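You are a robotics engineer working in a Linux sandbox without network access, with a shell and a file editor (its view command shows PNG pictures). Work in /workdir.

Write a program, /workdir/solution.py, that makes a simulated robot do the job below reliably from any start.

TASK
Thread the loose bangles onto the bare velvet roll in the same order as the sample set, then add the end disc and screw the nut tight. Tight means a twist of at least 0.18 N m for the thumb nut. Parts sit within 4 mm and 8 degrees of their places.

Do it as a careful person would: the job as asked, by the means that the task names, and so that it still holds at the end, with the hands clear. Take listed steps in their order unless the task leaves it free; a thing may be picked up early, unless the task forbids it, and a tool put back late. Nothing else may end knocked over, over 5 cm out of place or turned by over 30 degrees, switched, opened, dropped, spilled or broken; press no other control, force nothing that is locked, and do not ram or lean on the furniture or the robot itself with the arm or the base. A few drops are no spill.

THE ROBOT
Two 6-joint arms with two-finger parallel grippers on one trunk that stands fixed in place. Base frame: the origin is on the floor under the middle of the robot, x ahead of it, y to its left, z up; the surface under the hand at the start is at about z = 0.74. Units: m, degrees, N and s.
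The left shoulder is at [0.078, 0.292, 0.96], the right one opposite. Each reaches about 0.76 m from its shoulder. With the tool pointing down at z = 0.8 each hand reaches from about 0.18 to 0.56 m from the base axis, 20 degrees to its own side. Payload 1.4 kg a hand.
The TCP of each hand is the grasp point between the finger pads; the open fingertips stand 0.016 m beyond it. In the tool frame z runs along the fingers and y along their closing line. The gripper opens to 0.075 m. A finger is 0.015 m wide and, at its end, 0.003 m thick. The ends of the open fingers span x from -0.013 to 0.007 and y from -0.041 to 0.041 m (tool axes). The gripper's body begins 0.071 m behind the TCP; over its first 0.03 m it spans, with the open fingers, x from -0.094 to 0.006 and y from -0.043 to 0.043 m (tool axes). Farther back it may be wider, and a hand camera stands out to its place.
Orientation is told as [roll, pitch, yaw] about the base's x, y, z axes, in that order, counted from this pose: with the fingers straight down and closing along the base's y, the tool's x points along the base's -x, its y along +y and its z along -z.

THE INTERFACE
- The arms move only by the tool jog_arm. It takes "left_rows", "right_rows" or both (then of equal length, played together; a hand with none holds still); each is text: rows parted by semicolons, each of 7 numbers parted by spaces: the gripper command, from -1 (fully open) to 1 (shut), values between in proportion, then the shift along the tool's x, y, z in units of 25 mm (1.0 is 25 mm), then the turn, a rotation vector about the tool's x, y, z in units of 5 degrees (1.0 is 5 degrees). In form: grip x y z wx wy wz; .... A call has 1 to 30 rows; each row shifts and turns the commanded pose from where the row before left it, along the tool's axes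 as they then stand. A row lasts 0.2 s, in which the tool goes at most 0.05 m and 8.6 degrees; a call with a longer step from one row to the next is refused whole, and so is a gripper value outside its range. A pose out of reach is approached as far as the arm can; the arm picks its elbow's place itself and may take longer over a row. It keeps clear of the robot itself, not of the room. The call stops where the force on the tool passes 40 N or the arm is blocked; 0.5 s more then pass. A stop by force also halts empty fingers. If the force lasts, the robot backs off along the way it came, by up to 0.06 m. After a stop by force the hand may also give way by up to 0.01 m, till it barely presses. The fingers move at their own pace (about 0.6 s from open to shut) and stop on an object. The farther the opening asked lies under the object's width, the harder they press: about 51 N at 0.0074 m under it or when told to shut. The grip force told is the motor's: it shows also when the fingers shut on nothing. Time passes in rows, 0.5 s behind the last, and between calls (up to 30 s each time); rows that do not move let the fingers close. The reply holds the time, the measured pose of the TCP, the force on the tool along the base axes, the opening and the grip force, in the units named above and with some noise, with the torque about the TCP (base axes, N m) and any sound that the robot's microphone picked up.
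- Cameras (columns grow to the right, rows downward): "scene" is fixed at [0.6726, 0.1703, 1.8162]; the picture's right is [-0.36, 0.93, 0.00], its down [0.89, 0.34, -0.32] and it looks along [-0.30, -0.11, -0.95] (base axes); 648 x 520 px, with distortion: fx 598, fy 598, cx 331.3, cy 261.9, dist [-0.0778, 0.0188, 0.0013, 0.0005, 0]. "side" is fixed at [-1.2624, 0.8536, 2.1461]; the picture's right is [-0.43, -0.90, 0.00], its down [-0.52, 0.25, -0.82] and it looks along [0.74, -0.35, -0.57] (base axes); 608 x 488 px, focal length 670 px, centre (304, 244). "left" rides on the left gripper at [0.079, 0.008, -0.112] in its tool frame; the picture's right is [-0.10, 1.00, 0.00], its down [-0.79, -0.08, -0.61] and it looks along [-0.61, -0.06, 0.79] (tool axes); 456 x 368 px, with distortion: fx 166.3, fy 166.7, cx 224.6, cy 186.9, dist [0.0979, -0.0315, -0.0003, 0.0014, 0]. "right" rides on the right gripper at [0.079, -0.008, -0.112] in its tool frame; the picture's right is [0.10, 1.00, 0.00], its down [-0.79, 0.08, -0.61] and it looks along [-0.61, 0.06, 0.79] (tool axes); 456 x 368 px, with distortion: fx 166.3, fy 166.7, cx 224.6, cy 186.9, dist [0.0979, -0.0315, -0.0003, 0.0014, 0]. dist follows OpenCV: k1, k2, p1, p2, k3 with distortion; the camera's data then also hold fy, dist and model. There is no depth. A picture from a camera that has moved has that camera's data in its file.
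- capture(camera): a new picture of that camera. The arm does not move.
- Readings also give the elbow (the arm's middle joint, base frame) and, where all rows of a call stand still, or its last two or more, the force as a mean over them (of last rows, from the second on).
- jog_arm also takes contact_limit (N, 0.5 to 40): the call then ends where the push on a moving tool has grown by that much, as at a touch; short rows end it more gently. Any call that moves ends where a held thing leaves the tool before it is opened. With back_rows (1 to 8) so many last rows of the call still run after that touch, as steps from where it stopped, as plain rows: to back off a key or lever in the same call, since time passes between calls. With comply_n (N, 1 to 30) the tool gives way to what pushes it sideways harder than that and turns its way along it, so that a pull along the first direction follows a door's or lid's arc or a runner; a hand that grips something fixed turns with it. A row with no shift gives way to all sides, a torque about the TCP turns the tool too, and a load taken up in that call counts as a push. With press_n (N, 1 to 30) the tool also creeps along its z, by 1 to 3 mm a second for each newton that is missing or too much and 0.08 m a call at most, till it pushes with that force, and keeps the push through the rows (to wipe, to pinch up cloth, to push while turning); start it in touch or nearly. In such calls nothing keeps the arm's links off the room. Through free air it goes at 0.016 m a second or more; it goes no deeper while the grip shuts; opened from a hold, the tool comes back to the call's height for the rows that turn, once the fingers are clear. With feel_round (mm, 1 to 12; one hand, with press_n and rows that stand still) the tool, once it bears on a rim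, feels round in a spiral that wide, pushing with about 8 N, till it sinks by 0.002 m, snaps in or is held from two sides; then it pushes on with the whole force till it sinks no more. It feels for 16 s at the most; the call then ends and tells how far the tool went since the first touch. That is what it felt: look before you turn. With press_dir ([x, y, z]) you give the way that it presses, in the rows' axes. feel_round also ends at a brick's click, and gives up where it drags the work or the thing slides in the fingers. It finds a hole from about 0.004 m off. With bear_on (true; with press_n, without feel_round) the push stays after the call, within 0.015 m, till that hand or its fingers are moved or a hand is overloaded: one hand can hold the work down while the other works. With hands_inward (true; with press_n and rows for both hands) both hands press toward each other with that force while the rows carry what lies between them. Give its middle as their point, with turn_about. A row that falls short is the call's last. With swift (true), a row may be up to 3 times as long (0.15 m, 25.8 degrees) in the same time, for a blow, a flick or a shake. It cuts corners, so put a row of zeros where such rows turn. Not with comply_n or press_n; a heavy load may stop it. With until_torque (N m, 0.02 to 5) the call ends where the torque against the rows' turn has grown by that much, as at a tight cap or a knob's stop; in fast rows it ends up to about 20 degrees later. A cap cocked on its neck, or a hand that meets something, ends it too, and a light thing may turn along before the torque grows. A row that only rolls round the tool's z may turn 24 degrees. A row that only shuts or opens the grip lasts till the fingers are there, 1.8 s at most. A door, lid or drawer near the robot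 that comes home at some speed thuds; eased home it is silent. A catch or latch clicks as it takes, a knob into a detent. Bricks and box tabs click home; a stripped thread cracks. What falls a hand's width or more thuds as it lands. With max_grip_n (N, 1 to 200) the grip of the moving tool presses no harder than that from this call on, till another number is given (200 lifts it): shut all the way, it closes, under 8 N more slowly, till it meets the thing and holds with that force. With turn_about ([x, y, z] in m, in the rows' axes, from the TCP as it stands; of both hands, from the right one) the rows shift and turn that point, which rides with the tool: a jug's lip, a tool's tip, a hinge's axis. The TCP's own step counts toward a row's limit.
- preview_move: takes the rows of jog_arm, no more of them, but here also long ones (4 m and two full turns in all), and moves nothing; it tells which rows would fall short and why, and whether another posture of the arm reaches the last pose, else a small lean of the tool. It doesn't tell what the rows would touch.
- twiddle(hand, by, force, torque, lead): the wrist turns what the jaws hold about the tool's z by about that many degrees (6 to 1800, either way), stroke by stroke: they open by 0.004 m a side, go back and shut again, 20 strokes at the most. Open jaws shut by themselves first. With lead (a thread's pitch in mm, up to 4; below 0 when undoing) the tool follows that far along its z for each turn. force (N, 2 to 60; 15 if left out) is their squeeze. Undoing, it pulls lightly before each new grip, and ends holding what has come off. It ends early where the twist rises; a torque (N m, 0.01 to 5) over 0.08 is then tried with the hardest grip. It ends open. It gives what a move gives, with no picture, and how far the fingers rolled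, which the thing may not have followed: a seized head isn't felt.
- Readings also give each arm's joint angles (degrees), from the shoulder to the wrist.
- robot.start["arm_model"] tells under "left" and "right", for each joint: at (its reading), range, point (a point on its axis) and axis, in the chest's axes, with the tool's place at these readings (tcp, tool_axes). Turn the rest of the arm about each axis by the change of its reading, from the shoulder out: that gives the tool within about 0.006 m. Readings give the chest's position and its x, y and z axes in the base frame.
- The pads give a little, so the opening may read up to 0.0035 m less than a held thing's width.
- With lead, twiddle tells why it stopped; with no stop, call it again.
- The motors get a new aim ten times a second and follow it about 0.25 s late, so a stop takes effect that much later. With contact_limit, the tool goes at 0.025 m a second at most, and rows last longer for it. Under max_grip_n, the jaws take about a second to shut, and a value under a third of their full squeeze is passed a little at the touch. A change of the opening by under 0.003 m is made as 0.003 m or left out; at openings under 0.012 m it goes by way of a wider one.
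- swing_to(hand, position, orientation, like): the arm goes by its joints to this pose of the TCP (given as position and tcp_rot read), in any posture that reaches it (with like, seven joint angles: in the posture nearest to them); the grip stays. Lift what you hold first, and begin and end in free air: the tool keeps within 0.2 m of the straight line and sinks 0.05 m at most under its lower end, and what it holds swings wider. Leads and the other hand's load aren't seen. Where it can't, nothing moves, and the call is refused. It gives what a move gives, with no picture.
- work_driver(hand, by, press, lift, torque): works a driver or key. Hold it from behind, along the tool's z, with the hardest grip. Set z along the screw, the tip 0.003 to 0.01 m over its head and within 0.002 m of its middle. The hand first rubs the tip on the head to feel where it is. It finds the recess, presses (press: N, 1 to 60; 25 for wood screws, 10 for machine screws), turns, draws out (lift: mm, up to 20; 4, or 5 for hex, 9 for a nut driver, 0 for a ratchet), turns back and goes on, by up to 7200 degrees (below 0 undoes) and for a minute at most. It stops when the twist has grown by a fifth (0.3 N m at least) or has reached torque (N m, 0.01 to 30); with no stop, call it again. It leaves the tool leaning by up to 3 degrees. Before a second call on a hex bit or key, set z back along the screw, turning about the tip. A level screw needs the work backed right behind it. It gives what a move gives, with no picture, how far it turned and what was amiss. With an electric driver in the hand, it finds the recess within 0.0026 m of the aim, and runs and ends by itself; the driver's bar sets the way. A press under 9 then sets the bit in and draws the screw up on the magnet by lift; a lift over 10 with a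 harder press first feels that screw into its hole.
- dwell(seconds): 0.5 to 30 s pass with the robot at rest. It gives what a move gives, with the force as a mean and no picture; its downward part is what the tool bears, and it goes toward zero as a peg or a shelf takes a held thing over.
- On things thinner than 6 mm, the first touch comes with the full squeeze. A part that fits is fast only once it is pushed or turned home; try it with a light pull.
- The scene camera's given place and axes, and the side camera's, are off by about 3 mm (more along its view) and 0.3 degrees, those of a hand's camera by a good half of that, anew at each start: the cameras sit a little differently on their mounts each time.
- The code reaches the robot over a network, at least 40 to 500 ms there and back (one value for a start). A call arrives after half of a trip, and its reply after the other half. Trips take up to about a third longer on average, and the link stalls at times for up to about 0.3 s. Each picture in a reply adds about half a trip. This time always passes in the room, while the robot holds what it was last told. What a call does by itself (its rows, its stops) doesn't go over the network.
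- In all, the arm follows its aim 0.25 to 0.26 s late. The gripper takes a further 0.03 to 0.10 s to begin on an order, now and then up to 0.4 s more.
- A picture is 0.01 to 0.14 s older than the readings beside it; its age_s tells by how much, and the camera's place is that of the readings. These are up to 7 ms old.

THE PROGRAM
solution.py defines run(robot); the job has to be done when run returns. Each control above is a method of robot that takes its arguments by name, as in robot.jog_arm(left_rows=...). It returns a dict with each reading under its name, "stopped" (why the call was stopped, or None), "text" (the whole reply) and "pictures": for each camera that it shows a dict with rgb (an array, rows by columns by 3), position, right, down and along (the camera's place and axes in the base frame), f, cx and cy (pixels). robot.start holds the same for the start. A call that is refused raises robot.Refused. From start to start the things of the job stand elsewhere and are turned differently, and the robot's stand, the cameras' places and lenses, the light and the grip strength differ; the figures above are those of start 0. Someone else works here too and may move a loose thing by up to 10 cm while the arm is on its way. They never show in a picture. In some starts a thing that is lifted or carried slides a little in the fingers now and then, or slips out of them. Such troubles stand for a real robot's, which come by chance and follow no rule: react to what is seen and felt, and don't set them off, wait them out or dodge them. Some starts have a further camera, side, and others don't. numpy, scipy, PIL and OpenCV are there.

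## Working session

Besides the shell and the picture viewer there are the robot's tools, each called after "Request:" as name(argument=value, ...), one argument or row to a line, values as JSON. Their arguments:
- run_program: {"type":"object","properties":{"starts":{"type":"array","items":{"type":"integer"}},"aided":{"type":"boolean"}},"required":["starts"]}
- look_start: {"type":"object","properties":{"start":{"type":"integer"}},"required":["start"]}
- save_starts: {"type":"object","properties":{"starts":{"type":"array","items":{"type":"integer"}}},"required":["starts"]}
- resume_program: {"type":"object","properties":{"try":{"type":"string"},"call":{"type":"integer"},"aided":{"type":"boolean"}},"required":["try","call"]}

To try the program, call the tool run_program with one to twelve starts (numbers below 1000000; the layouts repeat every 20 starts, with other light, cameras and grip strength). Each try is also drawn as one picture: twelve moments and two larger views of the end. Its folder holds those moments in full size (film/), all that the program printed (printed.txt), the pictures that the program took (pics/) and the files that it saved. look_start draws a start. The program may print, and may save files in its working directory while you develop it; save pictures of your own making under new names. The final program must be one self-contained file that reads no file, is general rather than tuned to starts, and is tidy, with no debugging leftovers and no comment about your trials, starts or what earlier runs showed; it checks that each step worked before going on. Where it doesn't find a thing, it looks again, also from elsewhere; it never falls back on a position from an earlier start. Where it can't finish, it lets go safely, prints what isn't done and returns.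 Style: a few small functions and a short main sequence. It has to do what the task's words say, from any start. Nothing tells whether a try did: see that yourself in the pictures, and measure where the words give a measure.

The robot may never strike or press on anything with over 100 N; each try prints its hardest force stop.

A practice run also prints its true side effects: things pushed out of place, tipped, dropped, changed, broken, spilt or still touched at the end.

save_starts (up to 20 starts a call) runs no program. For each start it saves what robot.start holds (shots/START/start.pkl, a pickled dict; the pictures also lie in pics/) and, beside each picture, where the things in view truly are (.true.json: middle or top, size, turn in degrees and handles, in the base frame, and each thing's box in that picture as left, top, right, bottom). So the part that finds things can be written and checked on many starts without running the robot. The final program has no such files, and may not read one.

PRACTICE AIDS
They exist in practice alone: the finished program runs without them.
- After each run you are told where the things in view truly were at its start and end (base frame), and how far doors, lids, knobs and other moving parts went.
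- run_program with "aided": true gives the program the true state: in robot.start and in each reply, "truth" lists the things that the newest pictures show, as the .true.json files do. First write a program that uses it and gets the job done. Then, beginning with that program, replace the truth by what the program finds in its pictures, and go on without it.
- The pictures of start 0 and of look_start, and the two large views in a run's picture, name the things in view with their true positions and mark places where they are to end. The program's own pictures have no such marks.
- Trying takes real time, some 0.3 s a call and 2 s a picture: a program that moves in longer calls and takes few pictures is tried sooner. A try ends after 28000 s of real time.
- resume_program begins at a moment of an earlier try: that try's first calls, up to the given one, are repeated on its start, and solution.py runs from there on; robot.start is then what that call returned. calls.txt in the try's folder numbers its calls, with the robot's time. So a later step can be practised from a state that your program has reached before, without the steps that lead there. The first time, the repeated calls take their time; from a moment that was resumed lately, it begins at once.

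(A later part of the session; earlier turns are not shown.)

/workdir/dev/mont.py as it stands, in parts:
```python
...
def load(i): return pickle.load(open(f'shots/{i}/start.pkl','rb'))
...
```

View /workdir/view/scene_0.png

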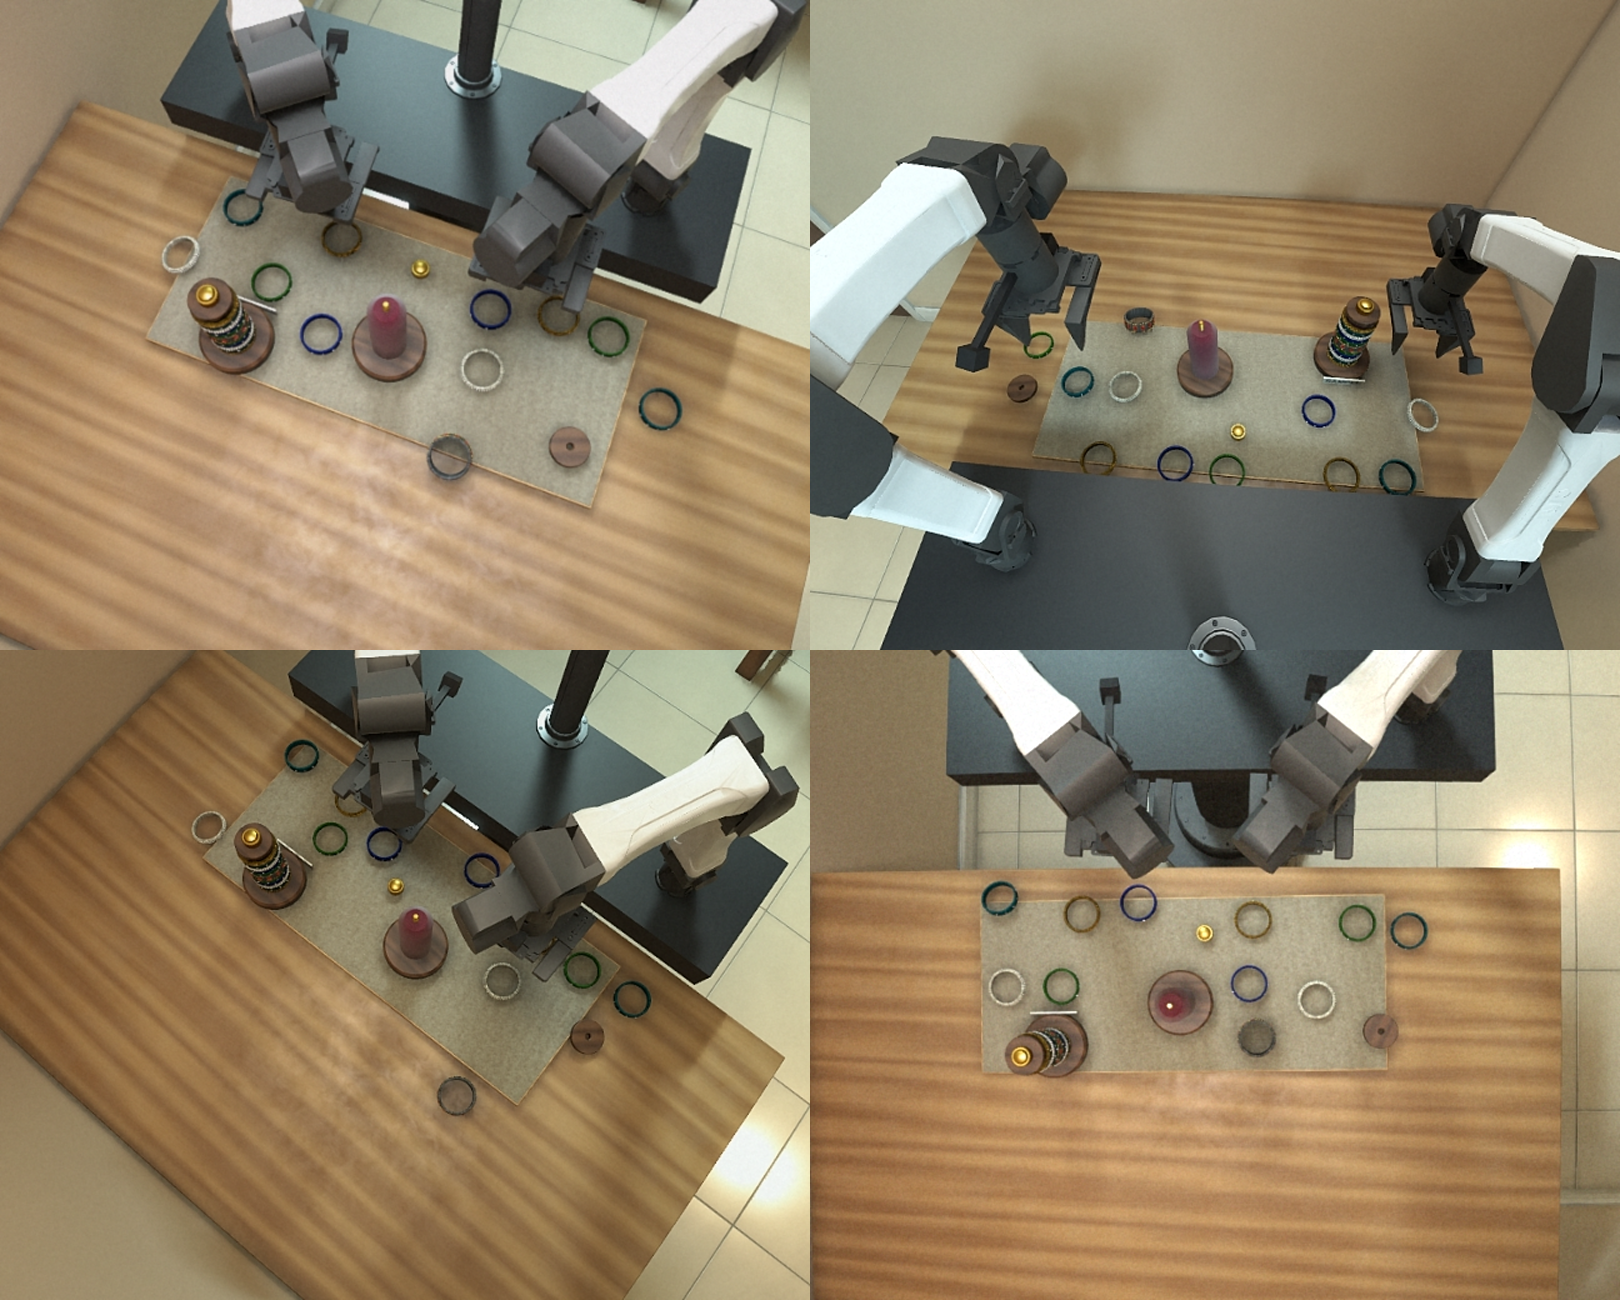

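```bash
cd /workdir; cat > dev/summ.py <<'E'
import pickle, json, sys, numpy as np
for i in range(8,20):
    s=pickle.load(open(f'shots/{i}/start.pkl','rb'))
    t=json.load(open(f'shots/{i}/pics/000_scene.true.json'))['things']
    print('---',i, s['left_position'], s['right_position'], 'scene', s['pictures']['scene']['position'], s['pictures']['scene']['f'], s['pictures']['left']['f'], list(s['pictures']), len(t))
    print('   ', '; '.join(f"{x['name'].replace(' bangle','').replace(' silk','')} {x['centre'][0]},{x['centre'][1]}"+(f" z{x['centre'][2]} t{x['tilt']}" if x['tilt'] else '')+(f" yaw {x['yaw']} z {x['foot_top_z']}" if 'set' in x['name'] else '') for x in sorted(t,key=lambda x:x['name'])))
E
python3 dev/summ.py
```

```text
--- 8 [0.3184, 0.2326, 1.021] [0.3983, -0.3039, 0.8838] scene [0.2592 0.5785 2.1276] 594.3 166.3 ['scene', 'right', 'left', 'side'] 16
    bangle set board 0.345,0.075 yaw -90.0 z [0.74, 0.751]; bare roll 0.386,0.129; blue 0.251,0.191; blue 0.224,0.005; broad ruby 0.504,0.229 z0.76 t16; end disc 0.412,0.347; gold chain 0.332,-0.051; gold chain 0.281,0.317; green 0.307,-0.175; green 0.237,0.469; pearl 0.433,-0.256; pearl 0.399,0.244; sample set 0.444,-0.14 yaw -90.0 z [0.751, 0.943]; teal 0.43,0.475; teal 0.218,-0.223; thumb nut 0.241,0.117
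--- 9 [0.2829, 0.1777, 1.019] [0.2549, -0.1018, 1.019] scene [0.508  0.264  1.8334] 471.3 166.3 ['scene', 'right', 'left', 'side'] 16
    bangle set board 0.395,-0.022 yaw -90.0 z [0.74, 0.751]; bare roll 0.425,-0.022; blue 0.274,0.004; blue 0.309,0.1; broad ruby 0.503,0.138; end disc 0.493,0.279; gold chain 0.292,-0.154; gold chain 0.294,0.182; green 0.382,-0.199; green 0.294,0.319; pearl 0.396,-0.398 z0.75 t11; pearl 0.394,0.183; sample set 0.496,-0.236 yaw -90.0 z [0.751, 0.943]; teal 0.406,0.297; teal 0.295,-0.356; thumb nut 0.329,-0.069
--- 10 [0.2665, 0.0573, 1.0207] [0.2905, -0.1719, 1.022] scene [ 0.5478 -0.0857  1.8656] 494.2 166.3 ['scene', 'right', 'left', 'side'] 16
    bangle set board 0.495,-0.075 yaw -90.0 z [0.74, 0.751]; bare roll 0.525,-0.075; blue 0.354,-0.016; blue 0.395,-0.185; broad ruby 0.638,-0.048; end disc 0.596,0.2; gold chain 0.372,-0.293; gold chain 0.352,0.144; green 0.481,-0.282; green 0.406,0.235; pearl 0.561,-0.414; pearl 0.502,0.099; sample set 0.594,-0.29 yaw -90.0 z [0.751, 0.943]; teal 0.55,0.322; teal 0.377,-0.428 z0.756 t19; thumb nut 0.419,-0.078
--- 11 [0.2498, 0.1064, 1.0207] [0.2654, -0.0611, 1.0207] scene [1.6000e-02 8.0000e-04 1.4852e+00] 276.0 166.3 ['scene', 'right', 'left', 'side'] 16
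    bangle set board 0.345,-0.025 yaw -90.0 z [0.74, 0.751]; bare roll 0.384,-0.068; blue 0.218,0.053; blue 0.374,0.089; broad ruby 0.531,0.251; end disc 0.326,0.274; gold chain 0.258,-0.294; gold chain 0.212,0.166; green 0.345,-0.23; green 0.224,0.281; pearl 0.369,-0.361; pearl 0.345,0.18; sample set 0.444,-0.24 yaw -90.0 z [0.751, 0.943]; teal 0.316,0.368; teal 0.239,-0.123; thumb nut 0.245,-0.025
--- 12 [0.2888, 0.1701, 1.0207] [0.2917, -0.4181, 1.0172] scene [0.5391 0.3428 1.8693] 400.1 166.3 ['scene', 'right', 'left', 'side'] 16
    bangle set board 0.443,0.021 yaw -90.0 z [0.74, 0.751]; bare roll 0.468,0.082; blue 0.303,0.098; blue 0.342,-0.089; broad ruby 0.639,0.281; end disc 0.548,0.306; gold chain 0.457,-0.084; gold chain 0.311,0.249; green 0.442,-0.184; green 0.344,0.389 z0.751 t13; pearl 0.511,-0.331 z0.754 t19; pearl 0.444,0.226; sample set 0.54,-0.195 yaw -90.0 z [0.751, 0.943]; teal 0.456,0.424; teal 0.305,-0.224; thumb nut 0.361,-0.002
--- 13 [0.2588, 0.0843, 1.0195] [0.2881, -0.1684, 1.0193] scene [0.6496 0.3843 2.1118] 654.3 166.3 ['scene', 'right', 'left', 'side'] 16
    bangle set board 0.393,-0.084 yaw -91.0 z [0.74, 0.751]; bare roll 0.423,-0.085; blue 0.296,0.028; blue 0.248,-0.137; broad ruby 0.476,0.048; end disc 0.499,0.214; gold chain 0.278,-0.275; gold chain 0.311,0.125; green 0.389,-0.289; green 0.38,0.325; pearl 0.405,-0.424; pearl 0.397,0.121; sample set 0.488,-0.301 yaw -91.0 z [0.751, 0.943]; teal 0.29,0.225; teal 0.249,-0.42 z0.754 t15; thumb nut 0.324,-0.036
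--- 14 [0.2623, 0.0822, 1.0214] [0.2507, -0.1116, 1.0203] scene [ 0.8062 -0.0442  2.1603] 654.3 166.3 ['scene', 'right', 'left', 'side'] 16
    bangle set board 0.395,-0.075 yaw -90.0 z [0.74, 0.751]; bare roll 0.423,-0.057; blue 0.244,-0.012 z0.756 t20; blue 0.318,-0.187; broad ruby 0.54,0.138; end disc 0.495,0.225; gold chain 0.266,-0.104; gold chain 0.279,0.112; green 0.305,-0.376; green 0.282,0.266; pearl 0.457,-0.4; pearl 0.407,0.118; sample set 0.494,-0.29 yaw -90.0 z [0.751, 0.943]; teal 0.411,0.258; teal 0.257,-0.281; thumb nut 0.409,-0.166
--- 15 [0.2658, 0.0594, 1.0219] [0.3002, -0.1433, 1.0206] scene [0.579  0.2229 1.855 ] 474.4 166.3 ['scene', 'right', 'left', 'side'] 16
    bangle set board 0.345,-0.125 yaw -90.0 z [0.74, 0.751]; bare roll 0.362,-0.08; blue 0.227,-0.059; blue 0.26,-0.222; broad ruby 0.476,-0.033; end disc 0.368,0.277; gold chain 0.387,-0.231; gold chain 0.245,0.08; green 0.345,-0.33; green 0.247,0.274; pearl 0.358,-0.471; pearl 0.477,0.181; sample set 0.444,-0.34 yaw -90.0 z [0.751, 0.943]; teal 0.348,0.163; teal 0.209,-0.484 z0.753 t13; thumb nut 0.271,-0.154
--- 16 [0.2751, 0.1903, 1.0202] [0.2582, -0.0922, 1.0202] scene [0.0219 0.0059 1.4912] 336.6 166.3 ['scene', 'right', 'left', 'side'] 16
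    bangle set board 0.445,0.025 yaw -90.0 z [0.74, 0.751]; bare roll 0.49,-0.037; blue 0.471,0.131; blue 0.345,-0.085; broad ruby 0.607,0.148 z0.759 t15; end disc 0.535,0.376 z0.755 t22; gold chain 0.345,-0.18; gold chain 0.328,0.191; green 0.445,-0.18; green 0.323,0.335; pearl 0.479,-0.325 z0.755 t20; pearl 0.446,0.27; sample set 0.544,-0.19 yaw -90.0 z [0.751, 0.943]; teal 0.404,0.424; teal 0.324,-0.32 z0.757 t7; thumb nut 0.373,0.044
--- 17 [0.2501, 0.1118, 1.0192] [0.2503, -0.1077, 1.0197] scene [0.5981 0.2159 1.8109] 499.9 166.3 ['scene', 'right', 'left', 'side'] 16
    bangle set board 0.35,-0.081 yaw -90.0 z [0.74, 0.751]; bare roll 0.38,-0.081; blue 0.199,0.018 z0.756 t20; blue 0.234,-0.186; broad ruby 0.492,0.138; end disc 0.449,0.219; gold chain 0.302,-0.317; gold chain 0.21,0.112; green 0.371,-0.191; green 0.255,0.296 z0.75 t10; pearl 0.365,-0.45 z0.751 t12; pearl 0.368,0.038; sample set 0.45,-0.296 yaw -90.0 z [0.751, 0.943]; teal 0.434,0.328; teal 0.263,-0.414; thumb nut 0.25,-0.05
--- 18 [0.3178, 0.239, 1.0202] [0.2682, -0.0541, 1.0196] scene [0.707  0.5033 2.1188] 654.3 166.3 ['scene', 'right', 'left', 'side'] 16
    bangle set board 0.403,0.083 yaw -89.0 z [0.74, 0.751]; bare roll 0.433,0.083; blue 0.302,0.191; blue 0.342,-0.029; broad ruby 0.558,0.075 z0.761 t19; end disc 0.396,0.47; gold chain 0.277,-0.129; gold chain 0.345,0.282; green 0.407,-0.122; green 0.491,0.459 z0.75 t11; pearl 0.435,-0.291 z0.75 t11; pearl 0.44,0.209; sample set 0.506,-0.13 yaw -89.0 z [0.751, 0.943]; teal 0.456,0.346; teal 0.303,-0.272 z0.756 t19; thumb nut 0.317,0.115
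--- 19 [0.3125, 0.2391, 1.0202] [0.3985, -0.3008, 0.8844] scene [0.1261 0.3779 1.8201] 537.7 166.3 ['scene', 'right', 'left', 'side'] 16
    bangle set board 0.345,0.075 yaw -90.0 z [0.74, 0.751]; bare roll 0.396,0.103; blue 0.245,0.185; blue 0.399,-0.023; broad ruby 0.507,0.255 z0.759 t15; end disc 0.445,0.375; gold chain 0.205,-0.148; gold chain 0.216,0.356; green 0.222,-0.047; green 0.27,0.48; pearl 0.341,-0.325; pearl 0.325,0.287; sample set 0.444,-0.14 yaw -90.0 z [0.751, 0.943]; teal 0.389,0.474; teal 0.208,-0.284 z0.753 t13; thumb nut 0.269,0.071
```

View /workdir/view/scene_4.png

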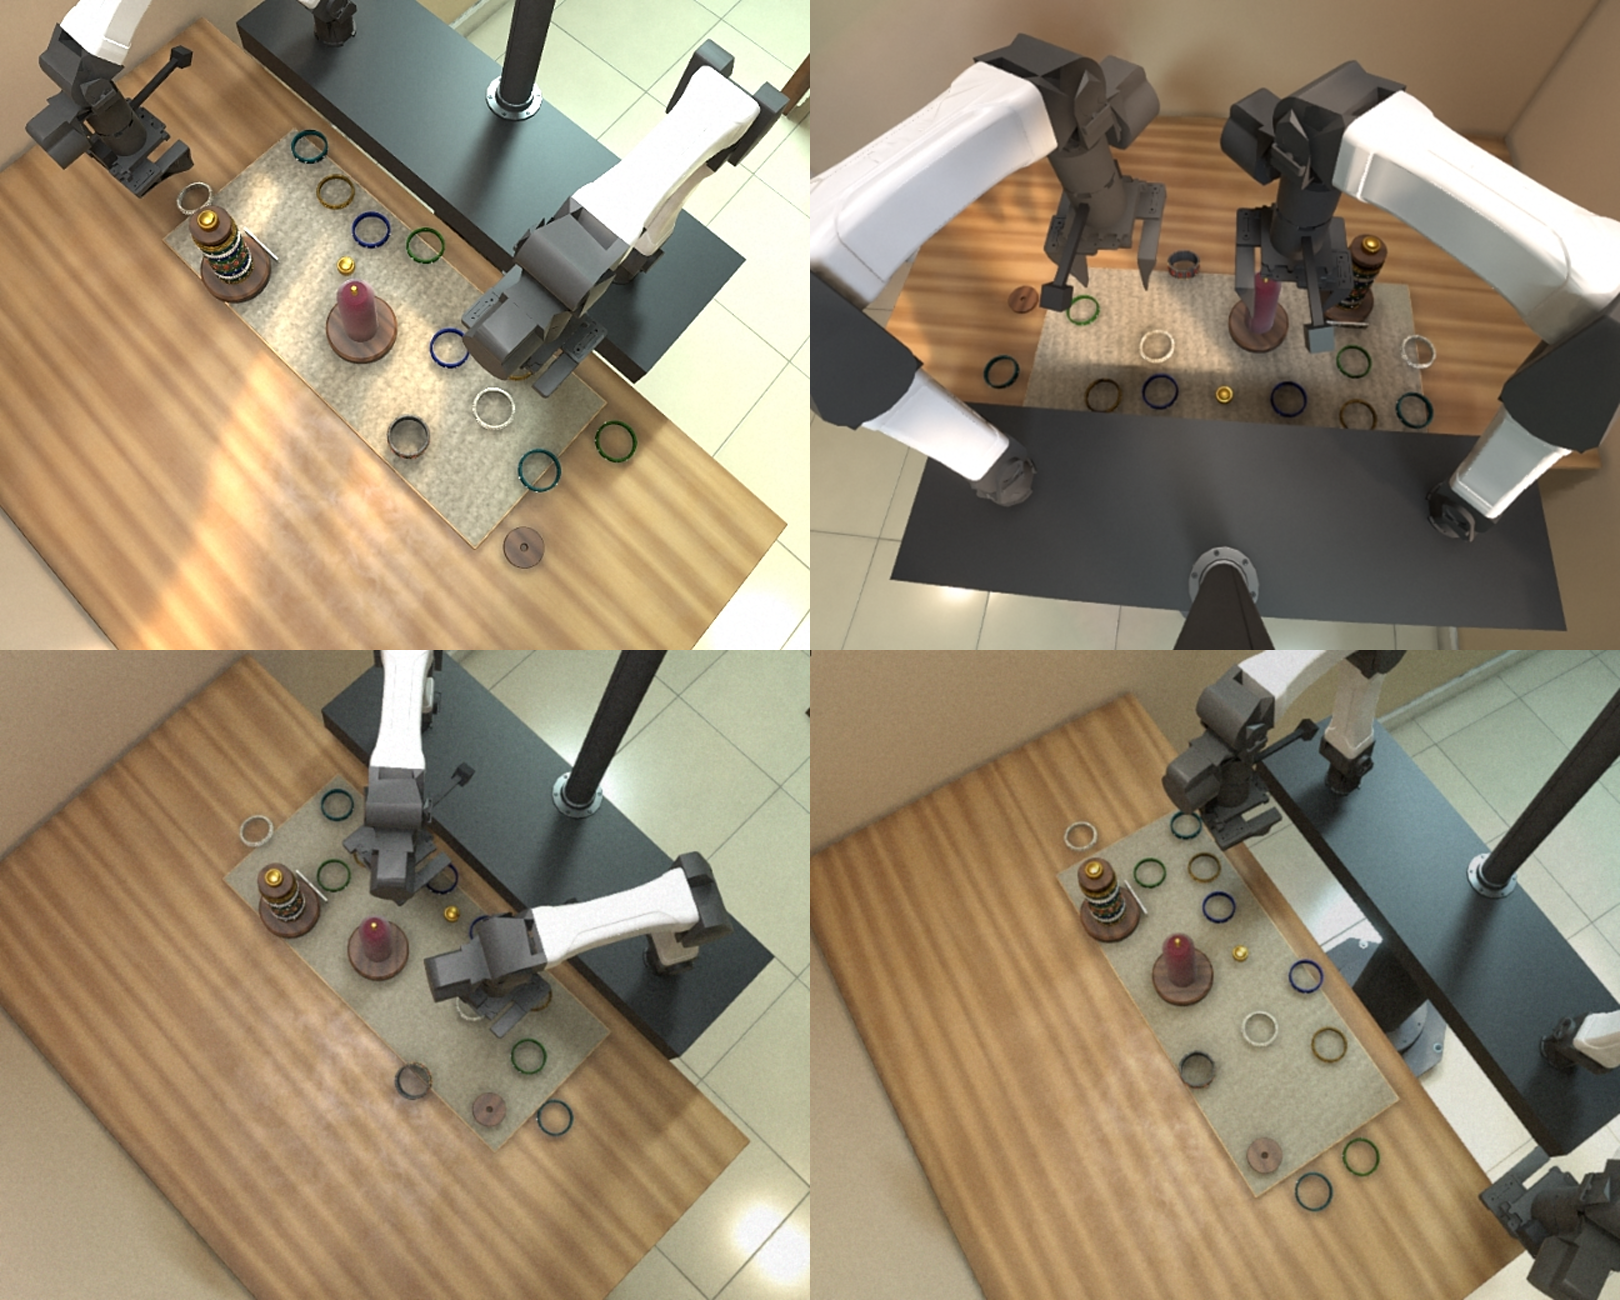

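View /workdir/view/scene_8.png

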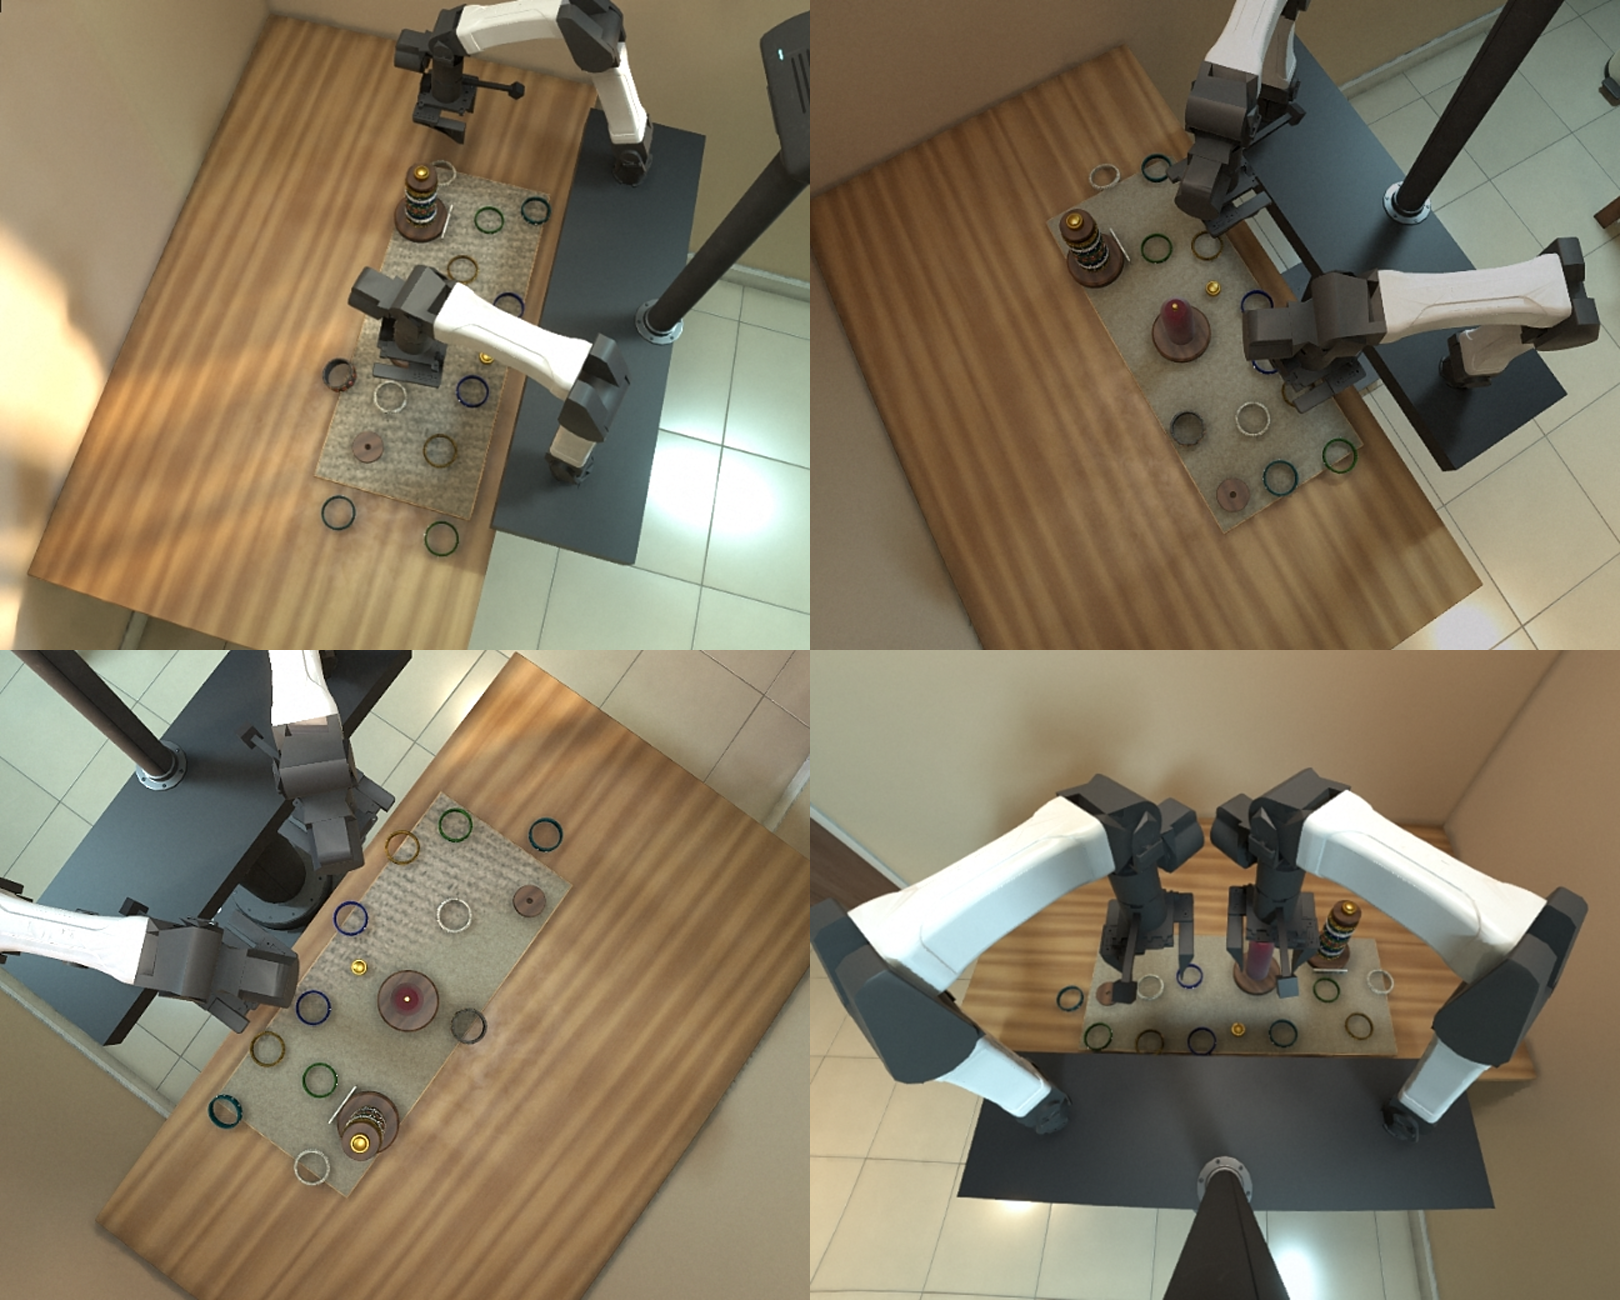

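```bash
cd /workdir; cat > dev/crop.py <<'E'
import pickle, json, sys, numpy as np, cv2
def load(i): return pickle.load(open(f'shots/{i}/start.pkl','rb'))
ims=[]
for i in range(20):
    s=load(i); best=None
    for cam in ['left','right']:
        t=json.load(open(f'shots/{i}/pics/000_{cam}.true.json'))['things']
        for x in t:
            if x['name']=='sample bangle set':
                b=x['box']; a=(b[2]-b[0])*(b[3]-b[1])
                if best is None or a>best[0]: best=(a,cam,b)
    if best is None: continue
    a,cam,b=best
    im=s['pictures'][cam]['rgb']; cx=(b[0]+b[2])/2; cy=(b[1]+b[3])/2; r=max(b[2]-b[0],b[3]-b[1])/2+5
    k=300/(2*r)
    M=np.array([[k,0,150-k*cx],[0,k,150-k*cy]])
    c=cv2.warpAffine(im,M,(300,300),flags=cv2.INTER_CUBIC); cv2.putText(c,f'{i} {cam}',(5,20),0,.6,(255,255,0),2); ims.append(c)
while len(ims)%5: ims.append(ims[0]*0)
m=np.vstack([np.hstack(ims[k:k+5]) for k in range(0,len(ims),5)])
cv2.imwrite('view/a.png',m[...,::-1])
E
python3 dev/crop.py
```

```text
Traceback (most recent call last):
  File "/workdir/dev/crop.py", line 10, in <module>
    b=x['box']; a=(b[2]-b[0])*(b[3]-b[1])
      ~^^^^^^^
KeyError: 'box'
```

View /workdir/view/a.png

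```text
The path /workdir/view/a.png does not exist. Please provide a valid path.
```

```bash
cd /workdir; sed -i "s/if x\['name'\]=='sample bangle set':/if x['name']=='sample bangle set' and 'box' in x:/" dev/crop.py; python3 dev/crop.py
```

```text
(no output)
```

View /workdir/view/a.png

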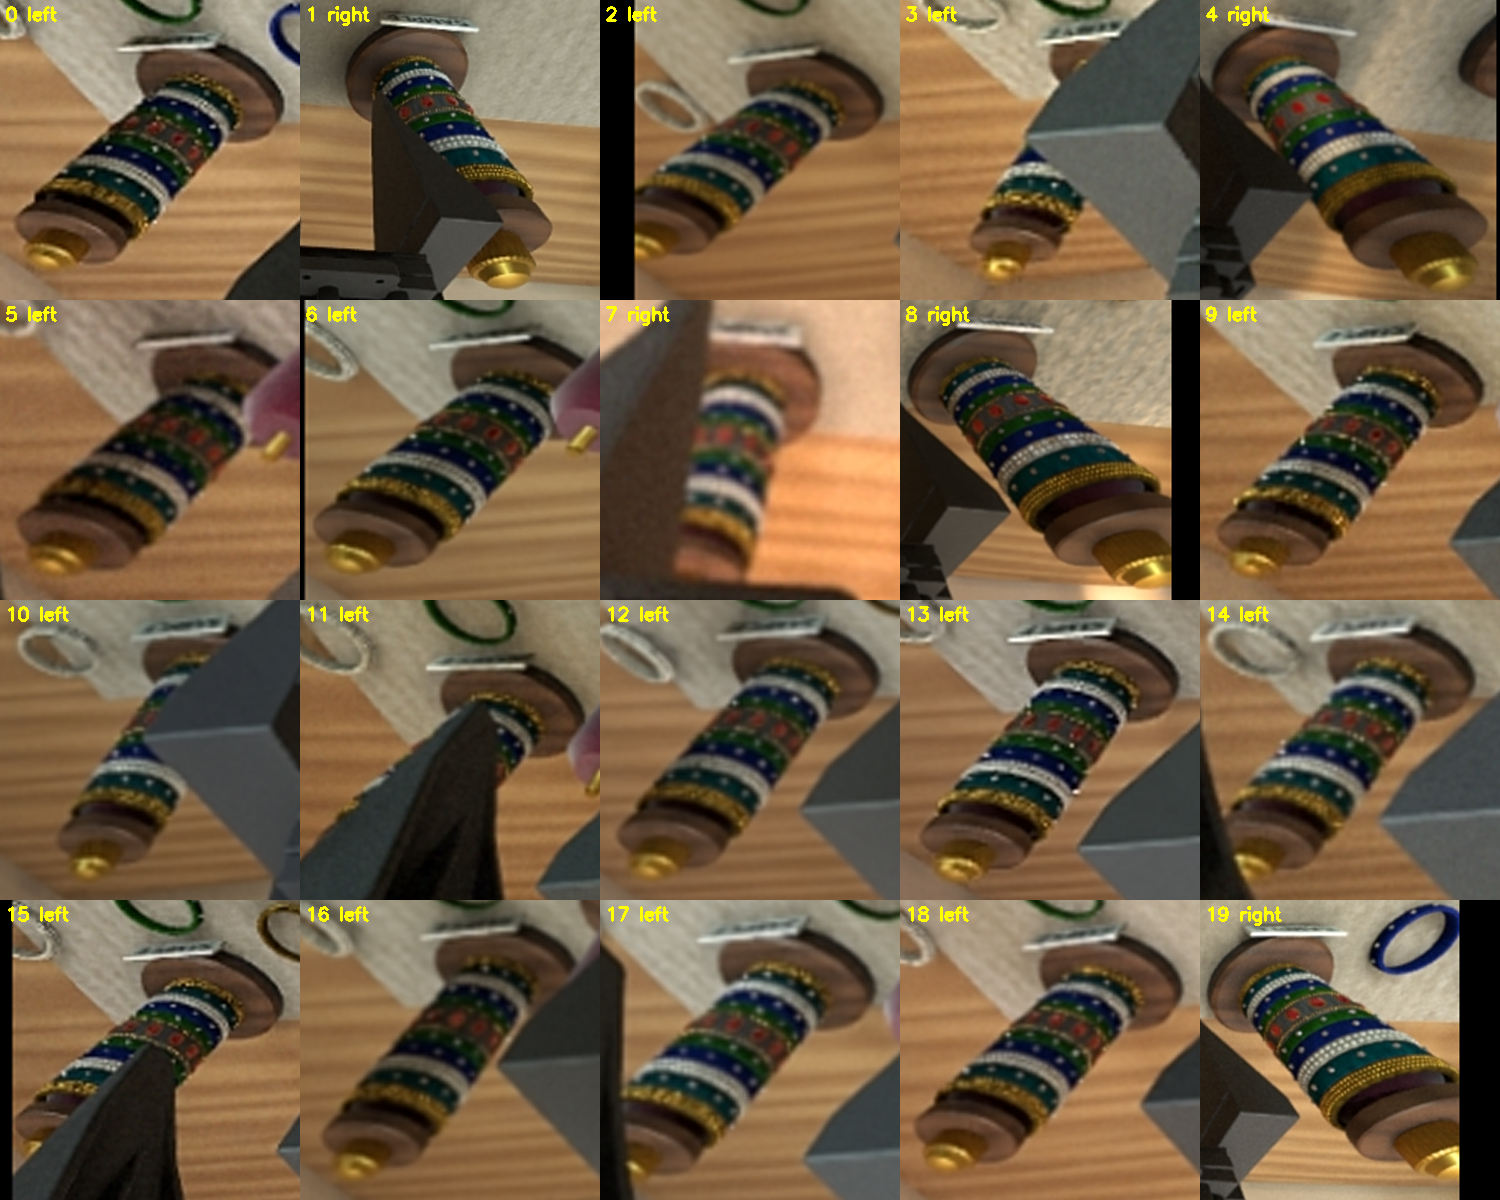

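```bash
cd /workdir; cat > solution.py <<'E'
import numpy as np, pickle, time
def show(tag, r, h='left'):
    print(tag, r['time_s'], r[h+'_position'], r[h+'_tcp_rot'], r[h+'_force'], r[h+'_torque'], r[h+'_finger_gap'], r['stopped'], list(r['pictures']), r[h+'_joint angles'])
def run(robot):
    print([a for a in dir(robot) if not a.startswith('_')])
    show('start', robot.start)
    t=time.time()
    r=robot.jog_arm(left_rows='-1 0 0 0 0 0 0'); show('zero', r); print(r['text'], list(r), time.time()-t)
    for k in range(3):
        r=robot.jog_arm(left_rows='-1 0 0 0 0 0 0'); show('zero', r)
    for k in range(3):
        r=robot.jog_arm(left_rows='-1 0 1 0 0 0 0;-1 0 1 0 0 0 0'); show('y+50', r)
    r=robot.dwell(seconds=1); show('dwell', r)
    for k in range(6):
        r=robot.jog_arm(left_rows='-1 0 -0.04 0 0 0 0'); show('y-1', r)
    for k in range(6):
        r=robot.jog_arm(left_rows='-1 -0.04 0 0 0 0 0'); show('x+1', r)
    for k in range(6):
        r=robot.jog_arm(left_rows='-1 0.04 0 0 0 0 0'); show('x-1', r)
    for k in range(3):
        r=robot.jog_arm(left_rows='-1 0 0 1 0 0 0;-1 0 0 1 0 0 0'); show('z-50', r)
    for k in range(6):
        r=robot.jog_arm(left_rows='-1 0 0 -0.04 0 0 0'); show('z+1', r)
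    t=time.time()
    r=robot.capture(camera='left'); print(r['text'], list(r), list(r['pictures']), time.time()-t)
    r=robot.preview_move(left_rows='-1 -20 0 0 0 0 0'); print(r['text'], list(r))
    r=robot.swing_to(hand='left', position=[0.3,0.4,1.0], orientation=[0,0,0]); print(r['text'])
    r=robot.swing_to(hand='left', position=[0.3,0.4,1.0], orientation=[10,-20,30]); print(r['text'])
    r=robot.capture(camera='left'); print({k:v for k,v in r['pictures']['left'].items() if k!='rgb'})
    r=robot.jog_arm(left_rows='1 0 0 0 0 0 0'); show('shut', r)
    r=robot.capture(camera='left')
    r=robot.jog_arm(left_rows='0 0 0 0 0 0 0'); show('half', r)
    print(r.get('truth'))
E
```

```text
(no output)
```

Request:
run_program(
  starts=[0],
  aided=true,
)

```text
start 0: the program ran to its end; ended at 47 s after 43 calls; force stops 0; side effects: none; picture: runs/002_start0/film.png
truly, at the start (base frame, m): bare bangle roll middle [0.375, 0.025, 0.841], turned -90.0 degrees; gold chain bangle middle [0.238, -0.109, 0.756], turned -123.0 degrees; teal silk bangle middle [0.321, 0.429, 0.746], turned 128.0 degrees; pearl bangle middle [0.352, -0.334, 0.753], turned -178.0 degrees; blue silk bangle middle [0.268, 0.146, 0.757], turned -173.0 degrees; green silk bangle middle [0.345, -0.18, 0.756], turned -90.0 degrees; broad ruby bangle middle [0.498, 0.164, 0.762], turned 31.0 degrees; green silk bangle middle [0.245, 0.325, 0.756], turned -90.0 degrees; blue silk bangle middle [0.395, -0.076, 0.757], turned -2.0 degrees; pearl bangle middle [0.361, 0.165, 0.756], turned 161.0 degrees; teal silk bangle middle [0.245, -0.275, 0.757], turned -90.0 degrees; gold chain bangle middle [0.24, 0.245, 0.756], turned 98.0 degrees; end disc middle [0.424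, 0.319, 0.756], turned 116.0 degrees; thumb nut middle [0.245, 0.025, 0.761], turned -90.0 degrees; sample bangle set middle [0.444, -0.19, 0.847], turned -90.0 degrees; bangle set board middle [0.345, 0.025, 0.745], turned -90.0 degrees
truly, at the end (base frame, m): bare bangle roll middle [0.375, 0.025, 0.841], turned -90.0 degrees; gold chain bangle middle [0.238, -0.109, 0.756], turned -123.0 degrees; teal silk bangle middle [0.321, 0.429, 0.746], turned 128.0 degrees; pearl bangle middle [0.352, -0.334, 0.753], turned -178.0 degrees; blue silk bangle middle [0.268, 0.146, 0.757], turned -173.0 degrees; green silk bangle middle [0.345, -0.18, 0.756], turned -90.0 degrees; broad ruby bangle middle [0.498, 0.164, 0.762], turned 31.0 degrees; green silk bangle middle [0.245, 0.325, 0.756], turned -90.0 degrees; blue silk bangle middle [0.395, -0.076, 0.757], turned -2.0 degrees; pearl bangle middle [0.361, 0.165, 0.756], turned 161.0 degrees; teal silk bangle middle [0.245, -0.275, 0.757], turned -90.0 degrees; gold chain bangle middle [0.24, 0.245, 0.756], turned 98.0 degrees; end disc middle [0.424, 0.319, 0.756], turned 116.0 degrees; thumb nut middle [0.245, 0.025, 0.761], turned -90.0 degrees; sample bangle set middle [0.444, -0.19, 0.847], turned -90.0 degrees; bangle set board middle [0.345, 0.025, 0.745], turned -90.0 degrees

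half 46.5 [0.3007, 0.4006, 0.9996] [9.9, -19.9, 30.0] [0.7, 0.3, 0.0] [0.01, -0.03, -0.02] 0.038 None [] [-15.8, -8.9, 0.0, 108.5, 63.5, 104.5, 13.8]
[{'name': 'bare bangle roll', 'centre': [0.375, 0.025, 0.841], 'size': [0.11, 0.11, 0.18], 'yaw': -90.0, 'tilt': 0, 'foot_top_z': [0.751, 0.931]}, {'name': 'gold chain bangle', 'centre': [0.238, -0.109, 0.756], 'size': [0.063, 0.063, 0.01], 'yaw': -123.0, 'tilt': 0, 'foot_top_z': [0.751, 0.76]}, {'name': 'teal silk bangle', 'centre': [0.321, 0.429, 0.746], 'size': [0.063, 0.063, 0.012], 'yaw': 128.0, 'tilt': 0, 'foot_top_z': [0.74, 0.752]}, {'name': 'pearl bangle', 'centre': [0.352, -0.334, 0.753], 'size': [0.063, 0.063, 0.01], 'yaw': -178.0, 'tilt': 15, 'foot_top_z': [0.74, 0.766]}, {'name': 'blue silk bangle', 'centre': [0.268, 0.146, 0.757], 'size': [0.063, 0.063, 0.012], 'yaw': -173.0, 'tilt': 0, 'foot_top_z': [0.751, 0.763]}, {'name': 'green silk bangle', 'centre': [0.345, -0.18, 0.756], 'size': [0.063, 0.063, 0.01], 'yaw': -90.0, 'tilt': 0, 'foot_top_z': [0.751, 0.76]}, {'name': 'broad ruby bangle', 'centre': [0.498, 0.164, 0.762], 'size': [0.063, 0.063, 0.024], 'yaw': 31.0, 'tilt': 20, 'foot_top_z': [0.736, 0.787]}, {'name': 'green silk bangle', 'centre': [0.245, 0.325, 0.756], 'size': [0.063, 0.063, 0.01], 'yaw': -90.0, 'tilt': 0, 'foot_top_z': [0.751, 0.76]}, {'name': 'blue silk bangle', 'centre': [0.395, -0.076, 0.757], 'size': [0.063, 0.063, 0.012], 'yaw': -2.0, 'tilt': 0, 'foot_top_z': [0.751, 0.763]}, {'name': 'pearl bangle', 'centre': [0.361, 0.165, 0.756], 'size': [0.063, 0.063, 0.01], 'yaw': 161.0, 'tilt': 0, 'foot_top_z': [0.751, 0.76]}, {'name': 'teal silk bangle', 'centre': [0.245, -0.275, 0.757], 'size': [0.063, 0.063, 0.012], 'yaw': -90.0, 'tilt': 0, 'foot_top_z': [0.751, 0.763]}, {'name': 'gold chain bangle',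 'centre': [0.24, 0.245, 0.756], 'size': [0.063, 0.063, 0.01], 'yaw': 98.0, 'tilt': 0, 'foot_top_z': [0.751, 0.76]}, {'name': 'end disc', 'centre': [0.424, 0.319, 0.756], 'size': [0.059, 0.059, 0.01], 'yaw': 116.0, 'tilt': 0, 'foot_top_z': [0.751, 0.761]}, {'name': 'thumb nut', 'centre': [0.245, 0.025, 0.761], 'size': [0.028, 0.028, 0.02], 'yaw': -90.0, 'tilt': 0, 'foot_top_z': [0.751, 0.771]}, {'name': 'sample bangle set', 'centre': [0.444, -0.19, 0.847], 'size': [0.11, 0.112, 0.192], 'yaw': -90.0, 'tilt': 0, 'foot_top_z': [0.751, 0.943]}, {'name': 'bangle set board', 'centre': [0.345, 0.025, 0.745], 'size': [0.7, 0.3, 0.011], 'yaw': -90.0, 'tilt': 0, 'foot_top_z': [0.74, 0.751]}]
```

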